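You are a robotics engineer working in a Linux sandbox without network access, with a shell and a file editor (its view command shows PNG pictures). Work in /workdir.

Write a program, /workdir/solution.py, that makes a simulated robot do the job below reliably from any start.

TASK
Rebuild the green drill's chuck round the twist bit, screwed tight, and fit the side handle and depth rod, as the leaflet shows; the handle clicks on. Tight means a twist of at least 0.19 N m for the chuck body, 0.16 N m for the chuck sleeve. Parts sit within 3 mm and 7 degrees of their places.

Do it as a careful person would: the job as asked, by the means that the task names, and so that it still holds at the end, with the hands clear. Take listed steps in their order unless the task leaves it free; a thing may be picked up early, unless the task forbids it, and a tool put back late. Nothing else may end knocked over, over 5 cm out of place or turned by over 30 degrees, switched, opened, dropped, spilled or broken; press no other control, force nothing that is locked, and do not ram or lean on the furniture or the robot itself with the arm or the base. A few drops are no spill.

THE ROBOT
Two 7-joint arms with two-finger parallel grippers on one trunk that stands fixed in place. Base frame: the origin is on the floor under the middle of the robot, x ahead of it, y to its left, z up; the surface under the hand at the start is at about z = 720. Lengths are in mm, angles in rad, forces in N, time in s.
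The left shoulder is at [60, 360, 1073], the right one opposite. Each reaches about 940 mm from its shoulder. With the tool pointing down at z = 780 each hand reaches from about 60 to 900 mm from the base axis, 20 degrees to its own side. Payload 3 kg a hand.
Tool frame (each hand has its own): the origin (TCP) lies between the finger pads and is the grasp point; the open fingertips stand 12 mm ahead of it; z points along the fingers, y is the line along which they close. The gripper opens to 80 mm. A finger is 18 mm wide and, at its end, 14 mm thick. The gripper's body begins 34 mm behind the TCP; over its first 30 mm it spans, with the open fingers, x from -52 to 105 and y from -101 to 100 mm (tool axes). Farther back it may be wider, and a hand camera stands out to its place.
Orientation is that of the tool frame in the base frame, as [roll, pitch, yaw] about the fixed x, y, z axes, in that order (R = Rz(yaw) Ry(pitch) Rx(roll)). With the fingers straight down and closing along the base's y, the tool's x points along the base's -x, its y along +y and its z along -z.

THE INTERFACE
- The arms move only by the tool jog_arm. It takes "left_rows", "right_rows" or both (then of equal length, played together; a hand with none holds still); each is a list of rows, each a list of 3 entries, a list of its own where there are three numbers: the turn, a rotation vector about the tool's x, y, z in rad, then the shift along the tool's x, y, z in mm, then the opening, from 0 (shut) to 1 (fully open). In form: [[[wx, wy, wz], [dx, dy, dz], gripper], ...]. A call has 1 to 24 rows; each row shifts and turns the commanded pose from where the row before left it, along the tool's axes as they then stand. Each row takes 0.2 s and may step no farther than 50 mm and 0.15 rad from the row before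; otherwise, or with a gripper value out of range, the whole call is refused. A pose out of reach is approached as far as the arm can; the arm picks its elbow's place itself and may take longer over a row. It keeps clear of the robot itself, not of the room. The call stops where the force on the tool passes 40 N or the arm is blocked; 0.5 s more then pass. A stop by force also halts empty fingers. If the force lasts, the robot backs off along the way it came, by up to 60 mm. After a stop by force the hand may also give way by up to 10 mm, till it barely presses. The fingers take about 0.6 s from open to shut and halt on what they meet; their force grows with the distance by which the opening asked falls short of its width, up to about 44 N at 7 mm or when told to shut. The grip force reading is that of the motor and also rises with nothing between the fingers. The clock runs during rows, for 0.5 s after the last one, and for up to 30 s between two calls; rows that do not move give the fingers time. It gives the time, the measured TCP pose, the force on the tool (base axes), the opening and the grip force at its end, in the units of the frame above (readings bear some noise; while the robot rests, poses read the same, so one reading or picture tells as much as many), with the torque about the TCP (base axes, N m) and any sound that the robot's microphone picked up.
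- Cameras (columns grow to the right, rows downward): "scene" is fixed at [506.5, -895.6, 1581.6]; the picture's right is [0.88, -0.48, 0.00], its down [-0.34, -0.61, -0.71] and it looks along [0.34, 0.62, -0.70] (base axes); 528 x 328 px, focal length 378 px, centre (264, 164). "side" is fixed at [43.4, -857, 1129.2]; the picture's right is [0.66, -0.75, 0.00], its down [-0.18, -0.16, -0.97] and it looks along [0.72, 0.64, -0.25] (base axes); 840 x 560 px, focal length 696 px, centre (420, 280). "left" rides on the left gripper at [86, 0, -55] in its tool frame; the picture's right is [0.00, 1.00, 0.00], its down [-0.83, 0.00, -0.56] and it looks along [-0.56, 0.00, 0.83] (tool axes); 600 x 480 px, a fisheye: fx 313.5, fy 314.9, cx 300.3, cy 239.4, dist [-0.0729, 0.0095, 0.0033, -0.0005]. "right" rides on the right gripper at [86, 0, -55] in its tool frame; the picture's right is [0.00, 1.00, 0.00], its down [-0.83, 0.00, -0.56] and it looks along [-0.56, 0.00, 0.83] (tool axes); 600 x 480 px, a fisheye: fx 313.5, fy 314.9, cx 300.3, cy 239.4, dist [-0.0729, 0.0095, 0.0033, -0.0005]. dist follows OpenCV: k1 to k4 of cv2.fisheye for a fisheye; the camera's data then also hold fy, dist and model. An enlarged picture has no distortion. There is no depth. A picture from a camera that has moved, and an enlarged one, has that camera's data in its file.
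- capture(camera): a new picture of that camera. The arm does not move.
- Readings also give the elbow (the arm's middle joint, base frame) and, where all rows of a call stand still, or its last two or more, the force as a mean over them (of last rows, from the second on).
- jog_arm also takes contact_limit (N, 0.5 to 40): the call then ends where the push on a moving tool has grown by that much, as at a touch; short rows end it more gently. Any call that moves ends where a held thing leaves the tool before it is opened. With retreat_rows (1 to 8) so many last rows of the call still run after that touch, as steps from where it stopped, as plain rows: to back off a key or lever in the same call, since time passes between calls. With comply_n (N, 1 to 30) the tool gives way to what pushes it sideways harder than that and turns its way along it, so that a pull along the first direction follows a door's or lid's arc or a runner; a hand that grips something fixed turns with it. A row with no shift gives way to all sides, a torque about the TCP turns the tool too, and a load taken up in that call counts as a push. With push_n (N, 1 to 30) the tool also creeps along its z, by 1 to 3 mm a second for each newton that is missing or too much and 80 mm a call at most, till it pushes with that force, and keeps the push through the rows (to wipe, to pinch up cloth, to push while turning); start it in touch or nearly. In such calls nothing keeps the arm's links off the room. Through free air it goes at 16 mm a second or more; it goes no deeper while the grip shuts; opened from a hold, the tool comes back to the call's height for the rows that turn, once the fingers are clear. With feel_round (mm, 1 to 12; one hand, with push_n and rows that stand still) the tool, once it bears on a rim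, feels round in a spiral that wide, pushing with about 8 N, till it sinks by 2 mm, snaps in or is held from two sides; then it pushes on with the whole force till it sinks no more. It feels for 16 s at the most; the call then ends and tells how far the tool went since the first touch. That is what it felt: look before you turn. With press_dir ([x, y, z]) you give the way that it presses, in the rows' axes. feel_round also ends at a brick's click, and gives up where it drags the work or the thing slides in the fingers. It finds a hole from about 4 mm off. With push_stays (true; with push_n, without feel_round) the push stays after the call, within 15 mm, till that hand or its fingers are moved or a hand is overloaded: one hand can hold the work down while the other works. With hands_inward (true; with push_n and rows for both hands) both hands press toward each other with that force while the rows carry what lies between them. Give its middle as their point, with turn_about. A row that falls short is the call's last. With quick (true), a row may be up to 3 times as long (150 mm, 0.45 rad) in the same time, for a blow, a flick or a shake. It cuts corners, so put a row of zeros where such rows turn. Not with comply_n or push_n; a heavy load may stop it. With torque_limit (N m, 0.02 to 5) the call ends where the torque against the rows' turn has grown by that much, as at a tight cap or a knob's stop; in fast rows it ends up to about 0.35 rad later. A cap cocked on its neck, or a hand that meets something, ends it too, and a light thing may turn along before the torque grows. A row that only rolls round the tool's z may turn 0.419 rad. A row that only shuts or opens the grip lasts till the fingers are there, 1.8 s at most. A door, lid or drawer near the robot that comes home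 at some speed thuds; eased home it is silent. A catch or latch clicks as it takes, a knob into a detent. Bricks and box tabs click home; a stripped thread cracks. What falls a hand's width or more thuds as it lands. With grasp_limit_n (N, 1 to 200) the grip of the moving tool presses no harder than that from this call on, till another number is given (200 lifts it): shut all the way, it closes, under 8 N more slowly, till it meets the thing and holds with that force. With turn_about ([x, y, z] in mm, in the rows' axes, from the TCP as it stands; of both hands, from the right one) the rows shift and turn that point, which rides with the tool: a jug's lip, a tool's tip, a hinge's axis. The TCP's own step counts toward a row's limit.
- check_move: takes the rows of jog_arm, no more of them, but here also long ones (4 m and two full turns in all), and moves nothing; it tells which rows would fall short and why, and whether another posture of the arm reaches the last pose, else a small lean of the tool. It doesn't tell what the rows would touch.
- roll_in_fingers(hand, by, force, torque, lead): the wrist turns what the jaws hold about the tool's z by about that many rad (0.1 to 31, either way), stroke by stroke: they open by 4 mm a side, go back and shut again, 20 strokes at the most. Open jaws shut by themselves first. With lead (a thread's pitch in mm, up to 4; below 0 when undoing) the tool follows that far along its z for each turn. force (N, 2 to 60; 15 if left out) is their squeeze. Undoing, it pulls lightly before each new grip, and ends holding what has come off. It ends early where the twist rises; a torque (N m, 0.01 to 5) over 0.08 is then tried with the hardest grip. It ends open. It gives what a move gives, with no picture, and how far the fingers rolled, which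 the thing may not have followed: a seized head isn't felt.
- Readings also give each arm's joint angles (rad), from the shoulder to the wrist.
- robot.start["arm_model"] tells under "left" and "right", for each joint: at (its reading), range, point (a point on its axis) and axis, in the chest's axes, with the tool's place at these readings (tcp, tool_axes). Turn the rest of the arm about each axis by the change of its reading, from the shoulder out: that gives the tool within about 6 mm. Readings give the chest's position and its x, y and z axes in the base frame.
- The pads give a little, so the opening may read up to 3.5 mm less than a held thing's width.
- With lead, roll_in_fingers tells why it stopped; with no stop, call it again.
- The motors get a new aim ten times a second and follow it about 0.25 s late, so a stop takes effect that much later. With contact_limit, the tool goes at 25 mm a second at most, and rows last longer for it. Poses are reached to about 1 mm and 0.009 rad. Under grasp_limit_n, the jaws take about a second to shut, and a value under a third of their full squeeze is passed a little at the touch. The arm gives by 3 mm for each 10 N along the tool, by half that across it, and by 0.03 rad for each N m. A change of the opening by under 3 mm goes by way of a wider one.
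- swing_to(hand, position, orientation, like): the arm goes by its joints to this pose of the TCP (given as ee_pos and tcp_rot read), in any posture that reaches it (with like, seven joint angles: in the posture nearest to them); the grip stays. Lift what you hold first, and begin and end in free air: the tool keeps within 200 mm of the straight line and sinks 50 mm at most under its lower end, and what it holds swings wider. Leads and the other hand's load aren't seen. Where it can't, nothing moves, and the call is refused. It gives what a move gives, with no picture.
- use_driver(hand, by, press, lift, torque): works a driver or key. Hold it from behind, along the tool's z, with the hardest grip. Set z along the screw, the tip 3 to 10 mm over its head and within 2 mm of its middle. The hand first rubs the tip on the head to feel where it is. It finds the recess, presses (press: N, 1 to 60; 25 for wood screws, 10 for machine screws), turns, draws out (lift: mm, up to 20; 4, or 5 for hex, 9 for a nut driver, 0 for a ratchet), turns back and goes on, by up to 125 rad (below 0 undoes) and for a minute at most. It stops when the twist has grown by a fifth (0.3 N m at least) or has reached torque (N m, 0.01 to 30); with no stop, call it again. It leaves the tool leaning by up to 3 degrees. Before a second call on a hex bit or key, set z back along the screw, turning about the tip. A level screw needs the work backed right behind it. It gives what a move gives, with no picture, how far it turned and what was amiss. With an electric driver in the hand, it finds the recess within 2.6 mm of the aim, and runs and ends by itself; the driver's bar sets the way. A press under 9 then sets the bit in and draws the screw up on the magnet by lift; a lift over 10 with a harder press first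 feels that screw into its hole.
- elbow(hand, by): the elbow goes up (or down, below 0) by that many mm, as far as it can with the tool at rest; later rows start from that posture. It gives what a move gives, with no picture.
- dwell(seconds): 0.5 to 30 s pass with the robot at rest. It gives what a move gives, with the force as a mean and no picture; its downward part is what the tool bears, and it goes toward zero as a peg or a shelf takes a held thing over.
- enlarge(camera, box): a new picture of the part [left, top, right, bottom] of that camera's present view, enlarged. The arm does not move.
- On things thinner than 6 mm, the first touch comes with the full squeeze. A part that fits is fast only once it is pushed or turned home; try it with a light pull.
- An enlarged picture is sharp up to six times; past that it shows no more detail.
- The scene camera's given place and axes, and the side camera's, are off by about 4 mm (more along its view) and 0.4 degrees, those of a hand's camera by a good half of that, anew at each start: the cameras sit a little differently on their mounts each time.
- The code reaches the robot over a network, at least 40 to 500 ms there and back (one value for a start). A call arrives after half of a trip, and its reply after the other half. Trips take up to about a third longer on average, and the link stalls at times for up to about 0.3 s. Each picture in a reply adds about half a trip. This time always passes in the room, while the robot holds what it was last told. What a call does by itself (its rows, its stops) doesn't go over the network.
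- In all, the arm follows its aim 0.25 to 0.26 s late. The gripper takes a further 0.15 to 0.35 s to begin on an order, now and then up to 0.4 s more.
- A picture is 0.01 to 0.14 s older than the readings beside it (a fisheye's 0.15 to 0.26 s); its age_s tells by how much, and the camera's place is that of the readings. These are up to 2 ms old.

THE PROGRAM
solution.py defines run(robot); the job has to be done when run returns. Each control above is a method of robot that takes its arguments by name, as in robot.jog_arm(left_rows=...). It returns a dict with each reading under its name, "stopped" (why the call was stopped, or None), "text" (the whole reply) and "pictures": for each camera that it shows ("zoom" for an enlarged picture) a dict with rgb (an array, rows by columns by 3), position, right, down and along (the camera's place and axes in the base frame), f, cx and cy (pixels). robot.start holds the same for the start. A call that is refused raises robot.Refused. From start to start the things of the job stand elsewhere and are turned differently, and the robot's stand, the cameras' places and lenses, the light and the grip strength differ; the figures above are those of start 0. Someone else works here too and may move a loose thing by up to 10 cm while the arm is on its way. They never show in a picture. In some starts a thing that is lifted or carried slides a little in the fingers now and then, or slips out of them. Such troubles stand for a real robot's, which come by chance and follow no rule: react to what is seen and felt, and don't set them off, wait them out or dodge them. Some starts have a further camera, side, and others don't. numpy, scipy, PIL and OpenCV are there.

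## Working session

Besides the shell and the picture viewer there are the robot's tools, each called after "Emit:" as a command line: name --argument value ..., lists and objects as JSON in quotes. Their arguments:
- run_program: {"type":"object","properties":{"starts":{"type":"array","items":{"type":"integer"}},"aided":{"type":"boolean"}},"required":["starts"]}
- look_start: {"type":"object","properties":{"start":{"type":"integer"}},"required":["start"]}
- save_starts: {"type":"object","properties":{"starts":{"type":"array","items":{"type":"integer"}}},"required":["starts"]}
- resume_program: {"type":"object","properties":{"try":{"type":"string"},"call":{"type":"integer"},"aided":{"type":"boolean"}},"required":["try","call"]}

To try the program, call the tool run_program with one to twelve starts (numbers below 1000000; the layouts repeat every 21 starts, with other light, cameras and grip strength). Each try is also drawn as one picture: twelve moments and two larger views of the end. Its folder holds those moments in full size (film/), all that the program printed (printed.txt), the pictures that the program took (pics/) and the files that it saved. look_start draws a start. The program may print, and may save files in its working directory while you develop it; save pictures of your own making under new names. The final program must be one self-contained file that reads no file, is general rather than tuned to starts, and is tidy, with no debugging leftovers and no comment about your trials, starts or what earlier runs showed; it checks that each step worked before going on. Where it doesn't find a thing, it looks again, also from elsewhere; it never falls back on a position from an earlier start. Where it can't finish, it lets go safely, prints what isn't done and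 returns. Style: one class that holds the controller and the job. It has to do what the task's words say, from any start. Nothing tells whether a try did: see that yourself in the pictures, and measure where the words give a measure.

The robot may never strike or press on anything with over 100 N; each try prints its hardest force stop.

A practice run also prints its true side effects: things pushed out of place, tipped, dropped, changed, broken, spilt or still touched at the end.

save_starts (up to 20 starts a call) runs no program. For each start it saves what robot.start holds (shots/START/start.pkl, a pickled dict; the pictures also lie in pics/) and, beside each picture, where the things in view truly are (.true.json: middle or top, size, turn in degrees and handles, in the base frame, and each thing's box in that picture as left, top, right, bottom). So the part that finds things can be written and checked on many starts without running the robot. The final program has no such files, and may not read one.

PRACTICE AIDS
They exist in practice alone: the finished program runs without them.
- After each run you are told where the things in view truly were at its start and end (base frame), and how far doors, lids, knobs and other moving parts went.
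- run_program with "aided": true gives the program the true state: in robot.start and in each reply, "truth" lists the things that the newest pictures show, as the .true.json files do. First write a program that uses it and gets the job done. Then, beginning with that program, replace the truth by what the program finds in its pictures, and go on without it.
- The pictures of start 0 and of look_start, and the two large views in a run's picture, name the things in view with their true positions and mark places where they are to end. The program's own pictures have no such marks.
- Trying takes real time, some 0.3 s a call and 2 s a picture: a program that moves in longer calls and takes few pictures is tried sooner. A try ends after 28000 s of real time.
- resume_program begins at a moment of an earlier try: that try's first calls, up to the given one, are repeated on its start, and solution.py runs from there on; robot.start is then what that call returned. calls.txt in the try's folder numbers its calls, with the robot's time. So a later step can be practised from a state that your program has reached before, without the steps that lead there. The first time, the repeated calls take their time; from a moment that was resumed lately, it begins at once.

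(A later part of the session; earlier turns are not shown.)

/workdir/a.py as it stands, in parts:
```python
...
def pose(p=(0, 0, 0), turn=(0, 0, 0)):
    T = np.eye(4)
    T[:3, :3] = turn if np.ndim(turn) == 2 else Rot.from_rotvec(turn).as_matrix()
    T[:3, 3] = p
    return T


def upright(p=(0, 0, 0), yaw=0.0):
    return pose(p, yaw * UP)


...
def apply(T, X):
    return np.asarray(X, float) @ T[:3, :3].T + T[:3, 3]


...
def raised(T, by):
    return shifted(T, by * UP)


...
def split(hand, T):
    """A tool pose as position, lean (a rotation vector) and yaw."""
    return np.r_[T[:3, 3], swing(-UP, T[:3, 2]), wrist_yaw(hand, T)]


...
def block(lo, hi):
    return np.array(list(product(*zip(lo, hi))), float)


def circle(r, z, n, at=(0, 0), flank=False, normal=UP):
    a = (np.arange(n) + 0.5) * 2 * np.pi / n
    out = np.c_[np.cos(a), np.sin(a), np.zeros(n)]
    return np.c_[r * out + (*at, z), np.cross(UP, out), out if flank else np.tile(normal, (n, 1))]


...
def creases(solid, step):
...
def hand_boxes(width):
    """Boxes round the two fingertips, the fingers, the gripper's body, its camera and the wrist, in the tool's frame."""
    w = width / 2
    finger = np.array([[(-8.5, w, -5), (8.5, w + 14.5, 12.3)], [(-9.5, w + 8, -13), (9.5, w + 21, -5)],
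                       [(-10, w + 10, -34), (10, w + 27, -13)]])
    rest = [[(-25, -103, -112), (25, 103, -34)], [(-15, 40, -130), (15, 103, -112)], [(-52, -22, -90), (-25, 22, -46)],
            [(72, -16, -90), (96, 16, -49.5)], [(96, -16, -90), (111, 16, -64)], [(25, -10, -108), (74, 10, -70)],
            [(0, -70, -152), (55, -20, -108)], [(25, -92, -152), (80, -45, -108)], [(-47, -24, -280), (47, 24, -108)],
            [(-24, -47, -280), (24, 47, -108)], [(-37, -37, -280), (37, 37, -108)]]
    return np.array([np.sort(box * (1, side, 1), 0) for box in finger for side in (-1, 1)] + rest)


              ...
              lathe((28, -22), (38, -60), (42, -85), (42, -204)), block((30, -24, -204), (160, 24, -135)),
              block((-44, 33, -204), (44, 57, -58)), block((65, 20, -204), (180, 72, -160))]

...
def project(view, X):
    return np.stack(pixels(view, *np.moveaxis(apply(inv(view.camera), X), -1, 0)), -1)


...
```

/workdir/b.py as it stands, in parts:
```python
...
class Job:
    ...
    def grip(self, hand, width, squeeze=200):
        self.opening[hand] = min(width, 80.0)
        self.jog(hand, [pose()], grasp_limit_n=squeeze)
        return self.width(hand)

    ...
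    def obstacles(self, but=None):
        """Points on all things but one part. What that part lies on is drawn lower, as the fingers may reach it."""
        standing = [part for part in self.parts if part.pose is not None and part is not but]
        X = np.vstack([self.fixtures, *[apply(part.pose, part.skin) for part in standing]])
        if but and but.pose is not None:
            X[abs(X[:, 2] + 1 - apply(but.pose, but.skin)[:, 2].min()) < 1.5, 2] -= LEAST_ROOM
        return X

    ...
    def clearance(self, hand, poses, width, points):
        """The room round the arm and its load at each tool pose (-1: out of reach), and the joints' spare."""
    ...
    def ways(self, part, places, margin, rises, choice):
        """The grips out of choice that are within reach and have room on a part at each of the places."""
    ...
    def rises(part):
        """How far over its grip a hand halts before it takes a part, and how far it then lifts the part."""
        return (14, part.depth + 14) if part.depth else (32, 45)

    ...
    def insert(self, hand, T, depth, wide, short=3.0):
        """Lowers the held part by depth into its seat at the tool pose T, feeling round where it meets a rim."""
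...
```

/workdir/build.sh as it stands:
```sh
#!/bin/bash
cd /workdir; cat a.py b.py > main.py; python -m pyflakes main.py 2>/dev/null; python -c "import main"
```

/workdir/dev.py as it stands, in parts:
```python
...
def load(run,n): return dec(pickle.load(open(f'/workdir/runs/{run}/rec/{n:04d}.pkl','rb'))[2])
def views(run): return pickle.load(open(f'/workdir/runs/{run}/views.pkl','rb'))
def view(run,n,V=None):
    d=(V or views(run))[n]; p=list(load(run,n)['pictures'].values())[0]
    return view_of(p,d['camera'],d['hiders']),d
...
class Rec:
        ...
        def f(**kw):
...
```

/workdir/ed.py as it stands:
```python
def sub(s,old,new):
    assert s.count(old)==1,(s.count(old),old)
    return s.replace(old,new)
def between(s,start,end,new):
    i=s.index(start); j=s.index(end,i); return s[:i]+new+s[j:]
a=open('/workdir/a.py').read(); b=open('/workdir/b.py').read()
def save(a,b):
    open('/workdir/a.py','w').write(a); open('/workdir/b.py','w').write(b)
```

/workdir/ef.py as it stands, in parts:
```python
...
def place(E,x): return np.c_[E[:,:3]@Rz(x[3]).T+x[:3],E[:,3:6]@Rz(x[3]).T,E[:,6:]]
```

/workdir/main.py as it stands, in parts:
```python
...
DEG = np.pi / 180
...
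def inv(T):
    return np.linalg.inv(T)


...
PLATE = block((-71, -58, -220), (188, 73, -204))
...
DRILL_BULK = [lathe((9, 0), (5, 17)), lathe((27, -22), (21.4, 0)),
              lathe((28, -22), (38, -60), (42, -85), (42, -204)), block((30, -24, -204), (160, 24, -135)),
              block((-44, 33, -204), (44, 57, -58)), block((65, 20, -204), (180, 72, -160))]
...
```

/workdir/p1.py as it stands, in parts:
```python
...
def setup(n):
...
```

```bash
cd /workdir && cut -c1-260 runs/021_start4/log.txt | sed -n 8,75p; echo; cut -c1-260 runs/021_start20/log.txt | sed -n 8,90p
```

```text
#14 t=14.1 survey  left=3 p=[538.9 219.4 1063.2] F=[0.4 0.0 -0.8] Mz=0.0 w=0.1  
  fit 16 find_fixtures DRILL [779.19 -80.06 940.  ] yaw-89.8 tilt0.0 share=0.75 
  fit 16 find_fixtures RACK [800.9  178.87 754.  ] yaw-89.9 tilt0.0 share=0.91 
  fit 16 find_fixtures LEAFLET [ 961.83 -430.13  721.45] yaw-104.1 tilt0.0 share=0.91 
  fit 17 spot HANDLE [ 671.19 -113.66  719.87] yaw-56.1 tilt0.0 share=0.90 err[-1.1 -0.1 -0.2] true yaw-56.0 tilt0 z[720.0, 750.0]
  fit 18 spot BODY [ 796.39 -315.62  720.05] yaw0.0 tilt0.0 share=0.93 err[-0.6  0.4  0.5] true yaw0.0 tilt0 z[720.0, 753.0]
  fit 19 spot SLEEVE [ 880.88 -125.21  719.98] yaw0.0 tilt0.0 share=0.83 err[-1.1  0.8 -0. ] true yaw10.0 tilt0 z[720.0, 756.0]
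#20 t=27.0 travel<park  right=4 p=[480.6 -380.3 1034.4] F=[0.6 -0.1 0.6] Mz=0.0 w=0.0  
#21 t=30.3 travel<look_closely  left=12 p=[802.2 179.9 873.0] F=[0.1 0.6 0.2] Mz=-0.01 w=80.1  
  fit 24 look_closely RACK [800.93 180.17 753.53] yaw-89.9 tilt0.0 share=0.74 
#25 t=36.8 travel<park  left=15 p=[479.7 379.9 1032.6] F=[-1.0 0.4 0.5] Mz=0.0 w=80.1  
#26 t=40.8 travel<look_closely  right=15 p=[777.7 -80.0 993.7] F=[0.0 -0.2 0.2] Mz=-0.01 w=79.7  
  fit 28 look_closely NOSE [780.42 -79.72 939.59] yaw-90.8 tilt0.0 share=0.92 
  plan none chuck sleeve
#29 t=77.7 travel<drag  right=24 p=[843.8 -138.5 964.4] F=[0.3 0.1 -0.5] Mz=0.0 w=79.7 cpu82.4 
#30 t=82.5 travel<drag  right=21 p=[882.4 -176.2 790.6] F=[0.3 0.7 -0.5] Mz=-0.02 w=79.7  
#31 t=83.5 settle<drag  right=2 p=[881.4 -174.7 783.3] F=[4.8 0.4 8.8] Mz=-0.24 w=79.7  
#32 t=84.3 settle<drag  right=1 p=[880.1 -175.4 782.1] F=[14.3 3.1 15.9] Mz=-0.84 w=79.7  
#33 t=85.1 settle<drag  right=1 p=[881.6 -175.2 782.8] F=[16.6 2.8 24.3] Mz=-1.01 w=79.7  
#34 t=86.0 settle<drag  right=1 p=[881.7 -175.0 782.7] F=[19.5 4.5 31.3] Mz=-1.05 w=79.7  
#35 t=87.1 drag<fetch  right=17 cl=2 p=[880.0 -175.9 781.1] F=[1.2 -0.5 1.6] Mz=0.0 w=79.7  stopped in row 2: CONTACT
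#36 t=92.5 drag<fetch  right=24 push_n=4 p=[880.6 -317.1 741.6] F=[0.6 0.9 -0.4] Mz=0.03 w=79.7  
#37 t=95.1 drag<fetch  right=10 push_n=4 p=[880.3 -374.7 739.3] F=[-1.8 3.6 6.2] Mz=-0.11 w=79.4  
#39 t=96.7 lift<drag  right=4 p=[880.0 -375.9 763.1] F=[-0.8 -0.2 0.5] Mz=-0.05 w=79.9  
>>> 39 Trouble: the chuck sleeve had to be drawn into the open.
#40 t=97.6 grip<back_off  right=1 grasp_limit_n=200 p=[879.9 -375.5 762.6] F=[0.5 0.4 0.1] Mz=-0.05 w=79.9  
TRUTH chuck sleeve [([882.0, -126.0, 738.0], 10.0, 0)]
#42 t=103.5 travel<look_over  right=24 p=[687.9 -339.1 889.1] F=[0.4 0.2 -0.6] Mz=-0.04 w=0.1  
#43 t=106.5 travel<look_over  right=12 p=[620.5 -325.2 933.9] F=[-0.2 0.4 0.2] Mz=0.04 w=0.1  
#46 t=110.4 travel<look_over  right=6 p=[538.7 -331.5 1064.1] F=[-0.4 0.6 -0.1] Mz=-0.02 w=0.1  
#49 t=119.4 travel<near_views  right=21 p=[895.5 -183.7 874.5] F=[-0.2 0.5 -0.8] Mz=-0.02 w=80.0 cpu2.9 
#52 t=126.5 travel<near_views  right=20 p=[840.0 -152.8 964.4] F=[0.3 -0.7 0.2] Mz=0.01 w=80.0  
  fit 54 <genexpr> SLEEVE [ 882.15 -125.64  719.92] yaw1.2 tilt0.0 share=0.73 err[ 0.1  0.4 -0.1] true yaw10.0 tilt0 z[720.0, 756.0]
  plan none chuck sleeve
#55 t=163.1 travel<drag  right=24 p=[878.4 -172.5 925.6] F=[0.0 -0.5 0.6] Mz=-0.03 w=80.0 cpu92.3 
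#56 t=166.1 travel<drag  right=12 p=[883.7 -174.7 792.1] F=[-0.2 0.1 0.7] Mz=0.01 w=80.0  
#57 t=167.1 settle<drag  right=2 p=[882.1 -175.2 784.6] F=[7.5 2.6 8.2] Mz=-0.51 w=80.0  
#58 t=167.9 settle<drag  right=1 p=[882.0 -175.4 783.9] F=[12.9 4.9 15.7] Mz=-0.82 w=80.0  
#59 t=168.7 settle<drag  right=1 p=[880.1 -175.9 783.1] F=[25.1 6.6 21.3] Mz=-1.44 w=80.0  
#60 t=169.5 settle<drag  right=1 p=[885.0 -174.6 784.4] F=[19.0 4.5 33.0] Mz=-1.25 w=80.0  
#61 t=170.5 drag<fetch  right=18 cl=2 p=[883.5 -175.3 783.7] F=[0.9 -2.0 1.7] Mz=0.0 w=80.0  stopped in row 2: CONTACT
#62 t=175.9 drag<fetch  right=24 push_n=4 p=[884.9 -315.3 744.0] F=[-0.9 0.1 -0.2] Mz=0.04 w=80.0  
#63 t=178.5 drag<fetch  right=10 push_n=4 p=[884.7 -372.9 738.7] F=[-1.6 4.6 4.8] Mz=-0.11 w=79.2  
#65 t=180.1 lift<drag  right=4 p=[883.1 -373.7 762.5] F=[0.5 0.5 0.0] Mz=-0.01 w=80.0  
>>> 65 Trouble: the chuck sleeve had to be drawn into the open.
#66 t=180.9 grip<back_off  right=1 grasp_limit_n=200 p=[883.1 -373.5 762.4] F=[-0.2 0.5 -0.4] Mz=0.0 w=80.0  
TRUTH chuck sleeve [([882.0, -126.0, 738.0], 10.0, 0)]
#68 t=186.9 travel<look_over  right=24 p=[688.5 -337.9 887.4] F=[-0.1 -0.7 0.3] Mz=-0.01 w=0.0  
#69 t=189.9 travel<look_over  right=12 p=[621.0 -326.3 932.8] F=[0.2 -0.4 0.4] Mz=-0.02 w=0.0  
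#72 t=193.8 travel<look_over  right=6 p=[538.3 -331.0 1064.9] F=[0.6 0.0 0.0] Mz=-0.02 w=0.0  
#75 t=202.7 travel<near_views  right=21 p=[893.0 -179.3 873.1] F=[-0.4 0.1 -0.1] Mz=0.01 w=79.6 cpu2.8 
#78 t=210.7 travel<near_views  right=24 p=[872.9 -110.5 979.8] F=[-0.2 0.2 0.3] Mz=0.02 w=79.6  
#79 t=213.7 travel<near_views  right=12 p=[862.0 -70.9 966.3] F=[0.3 -0.9 0.4] Mz=-0.02 w=79.6  
  fit 81 <genexpr> SLEEVE [ 882.09 -125.89  719.88] yaw0.9 tilt0.0 share=0.67 err[ 0.1  0.1 -0.1] true yaw10.0 tilt0 z[720.0, 756.0]
  plan none chuck sleeve
#82 t=250.4 travel<drag  right=24 p=[873.7 -128.4 1001.6] F=[-0.5 0.1 0.0] Mz=0.0 w=79.6 cpu60.4 
#83 t=255.8 travel<drag  right=24 p=[881.0 -175.9 970.5] F=[1.0 0.8 0.5] Mz=0.02 w=79.6  
#84 t=257.6 travel<drag  right=6 p=[882.3 -174.2 792.6] F=[-0.2 -0.2 -0.1] Mz=0.03 w=79.6  
#85 t=258.6 settle<drag  right=2 p=[880.9 -176.0 783.4] F=[9.3 3.6 7.2] Mz=-0.69 w=79.6  
#86 t=259.4 settle<drag  right=1 p=[878.5 -177.5 783.3] F=[24.0 2.6 11.6] Mz=-1.44 w=79.6  
#87 t=260.4 settle<drag  right=2 p=[883.9 -175.1 783.9] F=[16.9 1.4 20.8] Mz=-0.93 w=79.6  
#88 t=261.2 settle<drag  right=1 p=[882.4 -175.4 783.3] F=[24.1 2.7 26.1] Mz=-1.37 w=79.6  
#89 t=262.2 drag<fetch  right=17 cl=2 p=[880.7 -176.3 782.8] F=[0.4 -1.0 0.1] Mz=0.01 w=79.6  stopped in row 2: CONTACT
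#90 t=267.6 drag<fetch  right=24 push_n=4 p=[882.4 -316.1 742.7] F=[-0.3 0.7 0.3] Mz=0.01 w=79.6  
#91 t=270.3 drag<fetch  right=10 push_n=4 p=[882.3 -375.1 738.2] F=[-1.5 2.3 3.7] Mz=-0.11 w=79.6  
#93 t=271.9 lift<drag  right=4 p=[881.8 -375.0 761.8] F=[-0.1 0.1 -0.3] Mz=-0.01 w=79.6  
>>> 93 Trouble: the chuck sleeve had to be drawn into the open.
#94 t=272.6 grip<back_off  right=1 grasp_limit_n=200 p=[881.7 -375.1 761.4] F=[0.4 -0.3 0.9] Mz=-0.02 w=79.6  

#14 t=16.3 survey  left=5 p=[538.3 220.9 1062.2] F=[0.0 -0.2 -0.6] Mz=0.0 w=0.0  
  fit 16 find_fixtures DRILL [779.35 -31.52 940.  ] yaw-89.7 tilt0.0 share=0.79 
  fit 16 find_fixtures RACK [800.36 229.16 754.  ] yaw-90.2 tilt0.0 share=0.89 
  fit 16 find_fixtures LEAFLET [ 963.9  -231.95  719.92] yaw-100.2 tilt0.0 share=1.00 
  fit 17 spot HANDLE [760.08  55.53 720.02] yaw-161.7 tilt0.0 share=0.30 err[-19.   -6.2  -0. ] true yaw13.0 tilt0 z[720.0, 750.0]
  fit 18 spot HANDLE [ 708.52 -185.77  720.  ] yaw1.8 tilt0.0 share=0.24 err[-158.7 -263.2   -0. ] true yaw13.0 tilt0 z[720.0, 750.0]
  fit 19 spot HANDLE [776.34  58.98 719.99] yaw20.4 tilt0.0 share=0.19 err[-88.1 -32.8  -0.1] true yaw13.0 tilt0 z[720.0, 750.0]
  fit 20 spot BODY [ 593.65 -188.56  720.01] yaw0.0 tilt0.0 share=0.40 err[-106.4  -15.6    0.5] true yaw-74.0 tilt0 z[720.0, 753.0]
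  fit 21 spot BODY [ 700.46 -173.49  720.05] yaw0.0 tilt0.0 share=0.89 err[ 0.5 -0.5  0.6] true yaw-74.0 tilt0 z[720.0, 753.0]
  fit 22 spot SLEEVE [ 591.48 -185.51  719.97] yaw0.0 tilt0.0 share=0.96 err[ 0.5 -0.5 -0. ] true yaw-120.0 tilt0 z[720.0, 756.0]
  fit 23 spot HANDLE [865.55  85.1  720.07] yaw11.8 tilt0.0 share=0.79 err[-0.8 -0.1  0. ] true yaw13.0 tilt0 z[720.0, 750.0]
#24 t=35.6 travel<park  right=4 p=[481.0 -380.1 1033.8] F=[0.6 0.8 -0.1] Mz=0.0 w=0.0  
#25 t=39.0 travel<look_closely  left=12 p=[803.0 228.8 874.4] F=[0.4 0.6 0.2] Mz=0.02 w=79.3  
  fit 28 look_closely RACK [800.73 230.32 753.59] yaw-90.1 tilt0.0 share=0.78 
#29 t=45.9 travel<park  left=14 p=[478.8 380.0 1032.3] F=[-0.8 -0.3 -1.3] Mz=-0.02 w=79.3  
#30 t=50.3 travel<look_closely  right=16 p=[776.9 -30.7 993.3] F=[-0.2 0.4 -0.1] Mz=-0.02 w=79.9  
  fit 32 look_closely NOSE [780.03 -29.77 939.57] yaw-89.6 tilt0.0 share=0.91 
  plan none side handle
#33 t=66.9 travel<park  right=16 p=[480.9 -382.0 1034.8] F=[0.2 0.5 -0.6] Mz=-0.04 w=79.9 cpu10.9 
#34 t=72.8 travel<drag  left=24 p=[736.3 105.7 789.0] F=[0.7 -1.0 0.3] Mz=-0.01 w=79.3  
#35 t=74.0 travel<drag  left=2 p=[740.6 101.5 784.4] F=[0.0 -1.8 -0.5] Mz=-0.03 w=79.3  
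#36 t=75.1 settle<drag  left=2 p=[739.0 101.6 770.9] F=[0.2 0.5 0.1] Mz=-0.02 w=79.3  
#37 t=76.1 settle<drag  left=1 p=[738.7 101.1 769.7] F=[0.0 0.0 0.8] Mz=0.0 w=79.3  
#38 t=77.0 settle<drag  left=1 p=[739.9 101.5 769.5] F=[-0.3 -0.1 -0.3] Mz=-0.02 w=79.3  
#39 t=79.6 drag<fetch  left=13 cl=2 p=[741.7 101.0 758.5] F=[0.5 -0.3 -0.6] Mz=0.03 w=79.3  stopped in row 9: CONTACT
#40 t=85.2 drag<fetch  left=24 push_n=4 p=[601.5 100.7 758.0] F=[0.6 -0.1 3.7] Mz=0.08 w=79.5  
#41 t=87.9 drag<fetch  left=10 push_n=4 p=[543.7 100.5 758.0] F=[1.5 -0.5 3.4] Mz=0.06 w=79.5  
#43 t=89.9 lift<drag  left=4 p=[542.2 100.7 781.4] F=[0.6 -0.4 0.3] Mz=0.02 w=79.5  
>>> 43 Trouble: the side handle had to be drawn into the open.
#44 t=90.9 grip<back_off  left=1 grasp_limit_n=200 p=[542.2 100.8 781.1] F=[0.1 0.5 0.8] Mz=-0.02 w=79.5  
TRUTH side handle [([624.0, 76.0, 735.0], 13.0, 0)]
#46 t=97.2 travel<look_over  left=24 p=[522.9 76.3 931.2] F=[0.6 -0.1 0.0] Mz=0.0 w=0.0  
#47 t=98.3 travel<look_over  left=2 p=[522.6 76.3 934.3] F=[-0.4 -0.8 0.4] Mz=-0.01 w=0.0  
#50 t=110.1 travel<near_views  left=7 p=[626.1 77.2 801.3] F=[0.2 0.2 -0.4] Mz=0.01 w=80.2 cpu8.0 
#54 t=116.8 travel<near_views  left=18 p=[625.9 77.8 798.5] F=[0.2 -0.2 -0.2] Mz=0.02 w=80.2  
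  fit 57 <genexpr> HANDLE [667.65  85.36 719.6 ] yaw12.3 tilt0.0 share=0.87 err[-0.6 -0.2 -0.5] true yaw13.0 tilt0 z[720.0, 750.0]
  plan side handle right grip 1 at [668.  85. 736.   0.   0.   0. 172.] to [780. -30. 934.   0.   0.   0.  70.] True 0.93 0.67 cpu0.9
#58 t=127.8 travel<park  left=18 p=[481.2 380.5 1032.6] F=[-0.1 0.0 -0.7] Mz=0.01 w=80.2 cpu4.5 
#59 t=134.8 travel<take  right=24 p=[573.4 -11.8 879.8] F=[0.4 -0.7 0.2] Mz=0.0 w=79.9 cpu1.5 
#60 t=138.6 travel<take  right=15 p=[667.5 84.8 766.6] F=[-1.5 0.1 -0.4] Mz=0.0 w=79.9  
  fit 63 take HANDLE [668.02  85.31 719.4 ] yaw12.4 tilt0.0 share=0.87 err[-0.2 -0.4 -0.6] true yaw13.0 tilt0 z[720.0, 750.0]
#64 t=142.4 settle<take  right=1 p=[668.4 85.2 767.1] F=[0.5 0.6 -0.7] Mz=0.01 w=79.9  
#65 t=144.6 take<fetch  right=7 cl=5 p=[667.5 85.4 736.5] F=[0.0 -0.4 -0.6] Mz=-0.01 w=79.9  
#66 t=146.4 grip<take  right=1 grasp_limit_n=200 p=[667.6 85.2 735.8] F=[-1.0 -1.1 0.5] Mz=0.01 w=57.7  
#67 t=149.1 fetch<fit_handle  right=5 p=[668.3 85.4 781.9] F=[0.3 -0.1 0.2] Mz=0.01 w=0.0  stopped in row 5: the held thing left the tool; the commanded pose is now the measured one
>>> 67 Trouble: the side handle slipped out of the fingers.
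#68 t=151.3 grip<back_off  right=1 grasp_limit_n=200 p=[668.4 85.4 781.8] F=[0.4 -0.1 0.0] Mz=-0.02 w=9.9  
TRUTH side handle [([625.0, 82.0, 735.0], 16.0, 0)]
#70 t=158.9 travel<park  right=24 p=[521.3 -228.8 951.5] F=[-0.7 -0.6 0.0] Mz=-0.02 w=9.9 cpu1.6 
#71 t=162.2 travel<park  right=13 p=[479.8 -381.1 1032.9] F=[0.4 0.7 1.2] Mz=0.0 w=9.9  
#72 t=165.8 travel<look_over  left=12 p=[524.3 75.5 932.9] F=[1.0 -1.3 0.3] Mz=-0.04 w=0.1  
#75 t=178.4 travel<near_views  left=7 p=[624.8 83.7 807.5] F=[0.0 -0.2 -1.1] Mz=-0.04 w=80.0 cpu8.7 
#79 t=185.2 travel<near_views  left=18 p=[628.0 81.5 807.0] F=[0.1 -0.2 0.6] Mz=0.02 w=80.0  
  fit 82 <genexpr> HANDLE [667.9   94.35 719.67] yaw16.2 tilt0.0 share=0.85 err[-0.6 -0.2 -0.4] true yaw16.0 tilt0 z[720.0, 750.0]
  plan side handle right grip 0 at [668.  94. 736.   0.   0.   0. 196.] to [780. -30. 934.   0.   0.   0.  90.] True 0.97 0.92 cpu1.1
#83 t=196.6 travel<park  left=18 p=[479.8 380.1 1032.9] F=[0.3 0.0 -1.0] Mz=0.0 w=80.0 cpu5.0 
#84 t=198.4 park<travel swing_to hand=left p=[480.1 379.9 1033.8] F=[0.1 0.4 0.3] Mz=0.01 w=80.0  
#85 t=205.8 travel<take  right=24 p=[562.8 -52.6 896.8] F=[-0.1 0.1 -0.1] Mz=0.01 w=80.1 cpu1.8 
#86 t=210.3 travel<take  right=19 p=[668.6 93.0 765.9] F=[0.3 -0.1 -0.9] Mz=0.01 w=80.1  
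  fit 89 take HANDLE [668.25  94.83 719.58] yaw16.3 tilt0.0 share=0.86 err[-0.2  0.1 -0.5] true yaw16.0 tilt0 z[720.0, 750.0]
#90 t=214.0 settle<take  right=1 p=[667.9 94.8 767.2] F=[0.0 -0.1 -0.3] Mz=0.03 w=80.1  
#91 t=216.2 take<fetch  right=7 cl=5 p=[668.7 94.9 735.6] F=[-0.5 -0.4 -0.3] Mz=0.0 w=80.1  
#92 t=218.2 grip<take  right=1 grasp_limit_n=200 p=[668.5 94.9 735.4] F=[-1.3 -0.5 0.0] Mz=0.03 w=57.6  
#93 t=220.0 fetch<fit_handle  right=5 p=[669.2 95.1 780.3] F=[-0.2 0.9 -1.5] Mz=-0.02 w=57.6  
  fit 96 check_hold HANDLE [668.6   94.93 763.95] yaw16.7 tilt0.3 share=0.79 err[-0.7 -0.1 -0.9] true yaw16.0 tilt0 z[765.0, 795.0]
#97 t=229.7 travel<hover  right=24 p=[676.8 -31.3 1075.2] F=[0.6 -0.3 0.1] Mz=0.0 w=57.6 cpu2.0 
#98 t=231.5 travel<hover  right=5 p=[779.2 -30.9 986.4] F=[0.3 0.3 -0.9] Mz=0.01 w=57.6  
#99 t=233.0 settle<insert  right=3 p=[780.2 -30.0 960.2] F=[-0.5 -0.2 -0.4] Mz=0.05 w=57.6  
#100 t=235.0 insert<fit_handle  right=15 cl=3 p=[780.2 -30.7 951.8] F=[-0.6 0.9 -1.4] Mz=-0.02 w=57.6  stopped in row 6: CONTACT
#101 t=236.6 press<insert  right=4 push_n=8 p=[780.0 -30.7 938.7] F=[0.3 2.5 -1.7] Mz=-0.01 w=57.6  
#102 t=238.1 press<fit_handle  right=4 push_n=15 p=[779.8 -30.1 933.5] F=[-2.9 1.3 12.8] Mz=0.0 w=57.6  heard: snap
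#103 t=240.1 grip<let_go  right=1 grasp_limit_n=200 p=[779.9 -30.1 933.5] F=[0.9 -0.8 0.2] Mz=0.0 w=77.5  
#105 t=242.4 lift<let_go  right=6 p=[780.0 -30.0 968.3] F=[-1.3 0.4 0.0] Mz=0.01 w=77.5  
  fit 108 sits HANDLE [780.1  -29.77 917.37] yaw-90.4 tilt0.2 share=0.63 err[ 0.4  0.5 -0.8] true yaw-90.0 tilt0 z[918.0, 948.0]
END t 0 cpu 69.177889833
```

View /workdir/runs/021_start4/film.png

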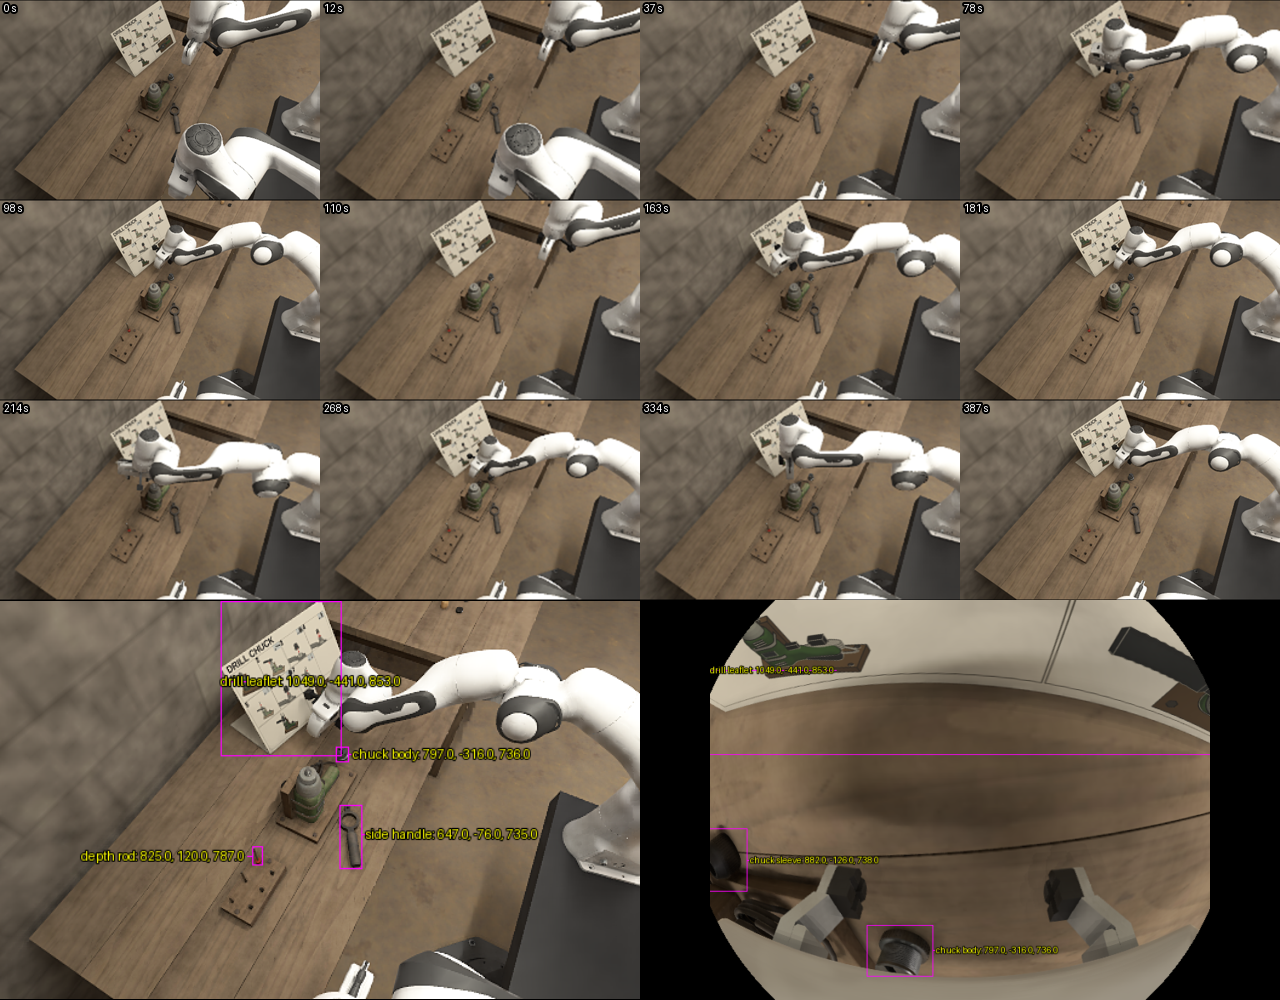

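```bash
cd /workdir && cat > /tmp/w.py <<'EOF'
import sys; sys.path.insert(0,'/workdir')
from dev import *
for n in (31,32,33,34,57,58,59,60,85,86,87,88):
    r=load('021_start4',n); T=pose(r['right_ee_pos'],Rot.from_euler('xyz',r['right_tcp_rot']).as_matrix())
    F=np.array(r['right_ft_force']); M=1000*np.array(r['right_moment']); p0=T[:3,3]+np.cross(F,M)/(F@F); u=F/np.linalg.norm(F)
    p=p0+u*(882-p0[2])/u[2]
    print(n,F,M,'at z882',p,'tool',apply(inv(T),p),'dir tool',T[:3,:3].T@u)
EOF
python /tmp/w.py; python - <<'EOF'
import cv2
im=cv2.imread('/workdir/shots/4/pics/000_side.png'); a=cv2.resize(im[0:190,190:380],None,fx=4,fy=4,interpolation=cv2.INTER_CUBIC); b=cv2.resize(im[0:190,0:190],None,fx=4,fy=4,interpolation=cv2.INTER_CUBIC)
import numpy as np
cv2.imwrite('/workdir/tmp/h.png',np.hstack([b,a]))
EOF
```

```text
31 [4.8 0.4 8.8] [ 460.  880. -240.] at z882 [ 835.44 -120.37  882.  ] tool [ -32.75  -57.8  -101.94] dir tool [ 0.64 -0.21 -0.74]
32 [14.3  3.1 15.9] [ 470. 2000. -840.] at z882 [ 843.98 -125.52  882.  ] tool [ -24.1   -54.38 -101.16] dir tool [ 0.76 -0.32 -0.57]
33 [16.6  2.8 24.3] [  930.  2610. -1010.] at z882 [ 841.72 -124.09  882.  ] tool [ -26.56  -55.33 -101.37] dir tool [ 0.7  -0.27 -0.67]
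34 [19.5  4.5 31.3] [ 1250.  3180. -1050.] at z882 [ 842.57 -123.41  882.  ] tool [ -25.89  -56.14 -101.14] dir tool [ 0.66 -0.29 -0.69]
57 [7.5 2.6 8.2] [ 230. 1060. -510.] at z882 [ 842.64 -118.37  882.  ] tool [ -26.4   -58.48 -100.78] dir tool [ 0.75 -0.38 -0.54]
58 [12.9  4.9 15.7] [ 440. 1980. -820.] at z882 [ 838.28 -121.47  882.  ] tool [ -30.14  -55.15 -102.44] dir tool [ 0.72 -0.39 -0.58]
59 [25.1  6.6 21.3] [  580.  3190. -1440.] at z882 [ 848.24 -123.19  882.  ] tool [ -20.37  -55.4  -100.45] dir tool [ 0.81 -0.36 -0.45]
60 [19.   4.5 33. ] [ 1130.  3340. -1250.] at z882 [ 839.54 -125.19  882.  ] tool [ -28.35  -51.74 -102.73] dir tool [ 0.66 -0.26 -0.7 ]
85 [9.3 3.6 7.2] [  50. 1270. -690.] at z882 [ 832.1  -120.34  882.  ] tool [ -36.68  -54.2  -104.49] dir tool [ 0.79 -0.46 -0.39]
86 [24.   2.6 11.6] [  360.  2900. -1440.] at z882 [ 832.54 -122.83  882.  ] tool [ -35.82  -52.16 -104.11] dir tool [ 0.93 -0.28 -0.24]
87 [16.9  1.4 20.8] [ 830. 2470. -930.] at z882 [ 844.68 -126.5   882.  ] tool [ -23.63  -50.45 -102.08] dir tool [ 0.77 -0.21 -0.6 ]
88 [24.1  2.7 26.1] [ 1010.  3430. -1370.] at z882 [ 841.94 -124.92  882.  ] tool [ -26.28  -51.83 -102.71] dir tool [ 0.79 -0.24 -0.56]
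```

View /workdir/tmp/h.png

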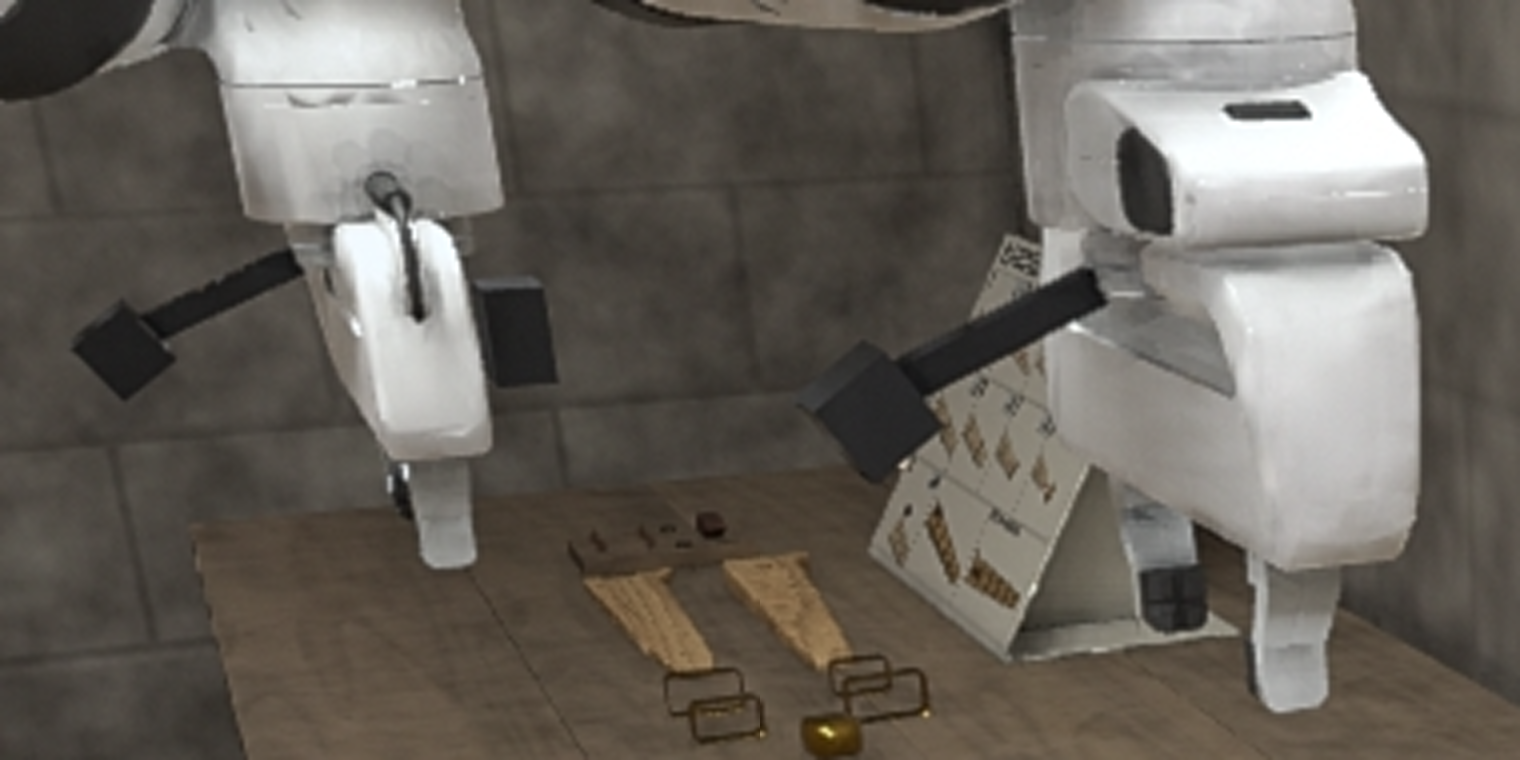

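```bash
cd /workdir && cat > /tmp/w.py <<'EOF'
import sys; sys.path.insert(0,'/workdir')
from dev import *
V=views('021_start4'); print([(n,V[n]['stack'][0],V[n]['camera'][:3,3].round()) for n in V])
D=upright((780.4,-79.7,939.6),-90*DEG)
ims=[]
for n in map(int,sys.argv[1:]):
    v,d=view('021_start4',n,V); im=(255*(np.clip(np.exp(v.log)-12,0,255)[:,:,::-1]/255.)**.6).astype(np.uint8)
    im=cv2.resize(im,None,fx=2,fy=2,interpolation=cv2.INTER_CUBIC)
    for s in DRILL_BULK[3:]+[PLATE]:
        for u,w in 2*project(v,apply(D,creases(s,3)[:,:3])): cv2.circle(im,(int(u),int(w)),1,(0,255,0),-1)
    ims.append(im)
cv2.imwrite('tmp/h.png',np.hstack(ims))
EOF
python /tmp/w.py 15 | cut -c1-1500
```

```text
[(4, 'zoom', array([ 566., -210., 1154.])), (5, 'zoom', array([ 566., -210., 1154.])), (9, 'zoom', array([ 398.,  225., 1124.])), (10, 'zoom', array([ 398.,  225., 1124.])), (13, 'survey', array([ 453., -327., 1117.])), (16, 'survey', array([ 453.,  220., 1116.])), (17, 'zoom', array([ 453., -327., 1117.])), (18, 'zoom', array([ 453., -327., 1117.])), (19, 'zoom', array([ 453., -327., 1117.])), (23, 'zoom', array([716., 181., 926.])), (24, 'zoom', array([716., 181., 926.])), (28, 'zoom', array([ 692.,  -78., 1047.])), (45, 'look_over', array([ 534., -323.,  987.])), (48, 'look_over', array([ 453., -329., 1117.])), (51, 'zoom', array([ 880., -272.,  921.])), (54, 'zoom', array([ 762., -194., 1014.])), (71, 'look_over', array([ 535., -324.,  985.])), (74, 'look_over', array([ 453., -328., 1119.])), (77, 'zoom', array([ 878., -268.,  919.])), (81, 'zoom', array([ 808.,    0., 1014.])), (99, 'look_over', array([ 534., -326.,  987.])), (102, 'look_over', array([ 454., -328., 1118.])), (105, 'zoom', array([ 879., -273.,  921.])), (108, 'zoom', array([ 765., -194., 1015.]))]Traceback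 (most recent call last):
  File "/tmp/w.py", line 7, in <module>
    v,d=view('021_start4',n,V); im=(255*(np.clip(np.exp(v.log)-12,0,255)[:,:,::-1]/255.)**.6).astype(np.uint8)
        ~~~~^^^^^^^^^^^^^^^^^^
  File "/workdir/dev.py", line 16, in view
    d=(V or views(run))[n]; p=list(load(run,n)['pictures'].values())[0]
      ~~~~~~~~~~~~~~~~~^^^
KeyError: 15
```

View /workdir/runs/021_start4/film/07.png

```text
The path /workdir/runs/021_start4/film/07.png does not exist. Please provide a valid path.
```

```bash
cd /workdir && python /tmp/w.py 51 54 81 >/dev/null; python -c "
import cv2; im=cv2.imread('tmp/h.png'); print(im.shape); cv2.imwrite('tmp/h.png',cv2.resize(im,None,fx=.65,fy=.65,interpolation=cv2.INTER_AREA))"
```

```text
(1200, 3600, 3)
```

View /workdir/tmp/h.png

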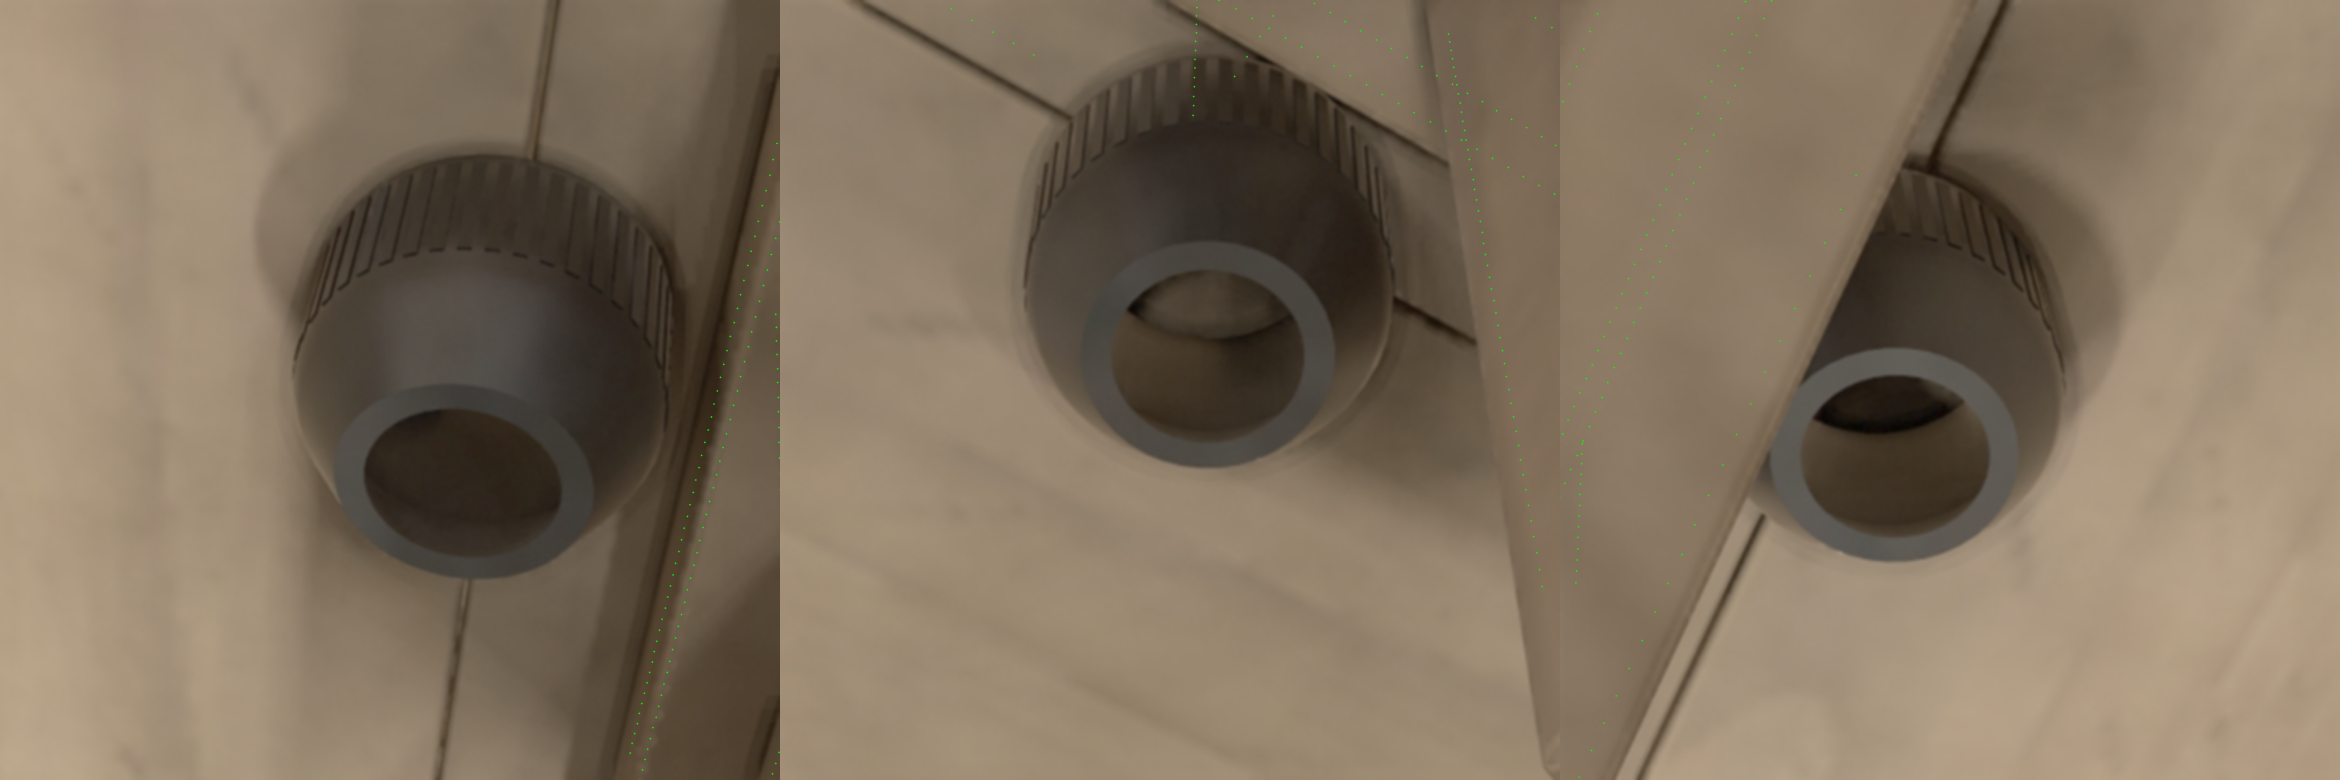

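```bash
cd /workdir && cat > /tmp/w.py <<'EOF'
import sys; sys.path.insert(0,'/workdir')
from dev import *
V=views('021_start4')
def ray(n,u,w):
    v,d=view('021_start4',n,V); return v.camera[:3,3],v.camera[:3,:3]@np.array([(u-v.centre[0])/v.f[0],(w-v.centre[1])/v.f[1],1])
c,a=ray(81,(1972-1560)/1.3,0); _,b=ray(81,(1615-1560)/1.3,600); nrm=np.cross(a,b)
o,r=ray(54,588,590); p=o+r*((c-o)@nrm)/(r@nrm); print(p, nrm/np.linalg.norm(nrm))
for z in (878,882,886): print(z,c+a*(z-c[2])/a[2],c+b*(z-c[2])/b[2],o+r*(z-o[2])/r[2])
EOF
python /tmp/w.py
```

```text
[ 840.92 -122.94  876.26] [-0.97 -0.01 -0.23]
878 [839.93 -38.19 878.  ] [840.32 -94.91 878.  ] [ 839.92 -123.85  878.  ]
882 [839.   -37.06 882.  ] [839.38 -92.11 882.  ] [ 837.63 -125.93  882.  ]
886 [838.07 -35.93 886.  ] [838.43 -89.32 886.  ] [ 835.34 -128.01  886.  ]
```

```bash
cd /workdir && cat > /tmp/e.py <<'EOF'
import sys; sys.path.insert(0,'/workdir')
from ed import *
a=sub(a,"block((-44, 33, -204), (44, 57, -58))","block((-45, 33, -204), (45, 60, -60))")
a=sub(a,"""    rest = [[(-25, -103, -112), (25, 103, -34)], [(-15, 40, -130), (15, 103, -112)], [(-52, -22, -90), (-25, 22, -46)],
""","""    rest = [[(-25, -103, -112), (25, 103, -34)], [(-30, -70, -112), (30, 70, -60)],
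            [(-15, 40, -130), (15, 103, -112)], [(-52, -22, -90), (-25, 22, -46)],
""")
save(a,b)
EOF
python /tmp/e.py && ./build.sh; cat > p7.py <<'EOF'
from p1 import *
j=setup(4); s=j.sleeve; r=j.rod
def show(W): 
    for w in sorted(W,key=lambda w:w.cost)[:8]: print('  ',w.hand,[g is w.grip for g in r.grips].index(True),np.round(split(w.hand,w.place@w.grip.pose)/([1]*3+[DEG]*4)),round(w.cost,2),np.round(j.clearance(w.hand,[w.place@w.grip.pose],20,j.obstacles(r)),2).T)
print('pick'); show([w for w in j.ways(r,[r.pose],22,(0,*j.rises(r)),r.grips) if w.hand=='right'])
for h in (6,12,20):
    print('end',h); show(j.ways(r,[raised(s.pose,h)],10,(0,45),[g for g in r.grips if g.final]))
EOF
export OMP_NUM_THREADS=1 OPENBLAS_NUM_THREADS=1; time python p7.py
```

```text
pick
   right 1 [822. 119. 842.  15. -42.   0.  20.] 0.58 [[25.    0.35]]
   right 0 [823. 119. 842.  19. -33.   0.  30.] 0.6 [[20.62  0.24]]
   right 1 [822. 120. 842.   8. -44.   0.  10.] 0.61 [[25.    0.28]]
   right 1 [823. 119. 842.  22. -39.   0.  30.] 0.62 [[18.04  0.37]]
   right 0 [823. 119. 842.  13. -36.   0.  20.] 0.63 [[25.   0.2]]
   right 2 [822. 119. 841.  18. -49.   0.  20.] 0.65 [[25.   0.4]]
   right 2 [822. 119. 841.   9. -51.   0.  10.] 0.65 [[25.    0.37]]
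   right 2 [822. 120. 841.   0. -52.   0.  -0.] 0.71 [[25.    0.26]]
end 6
end 12
   right 2 [ 881. -129.  848.   51.   -9.    0.   80.] 1.48 [[4.8  0.12]]
end 20
   right 2 [ 881. -129.  856.   51.   -9.    0.   80.] 1.27 [[4.86 0.16]]
   right 8 [ 881. -130.  845.   56.  -10.    0. -100.] 1.46 [[5.29 0.14]]
   right 4 [ 881. -130.  845.   56.  -10.    0.   80.] 1.47 [[5.29 0.14]]
real	0m18.350s
user	0m17.729s
sys	0m0.371s
```

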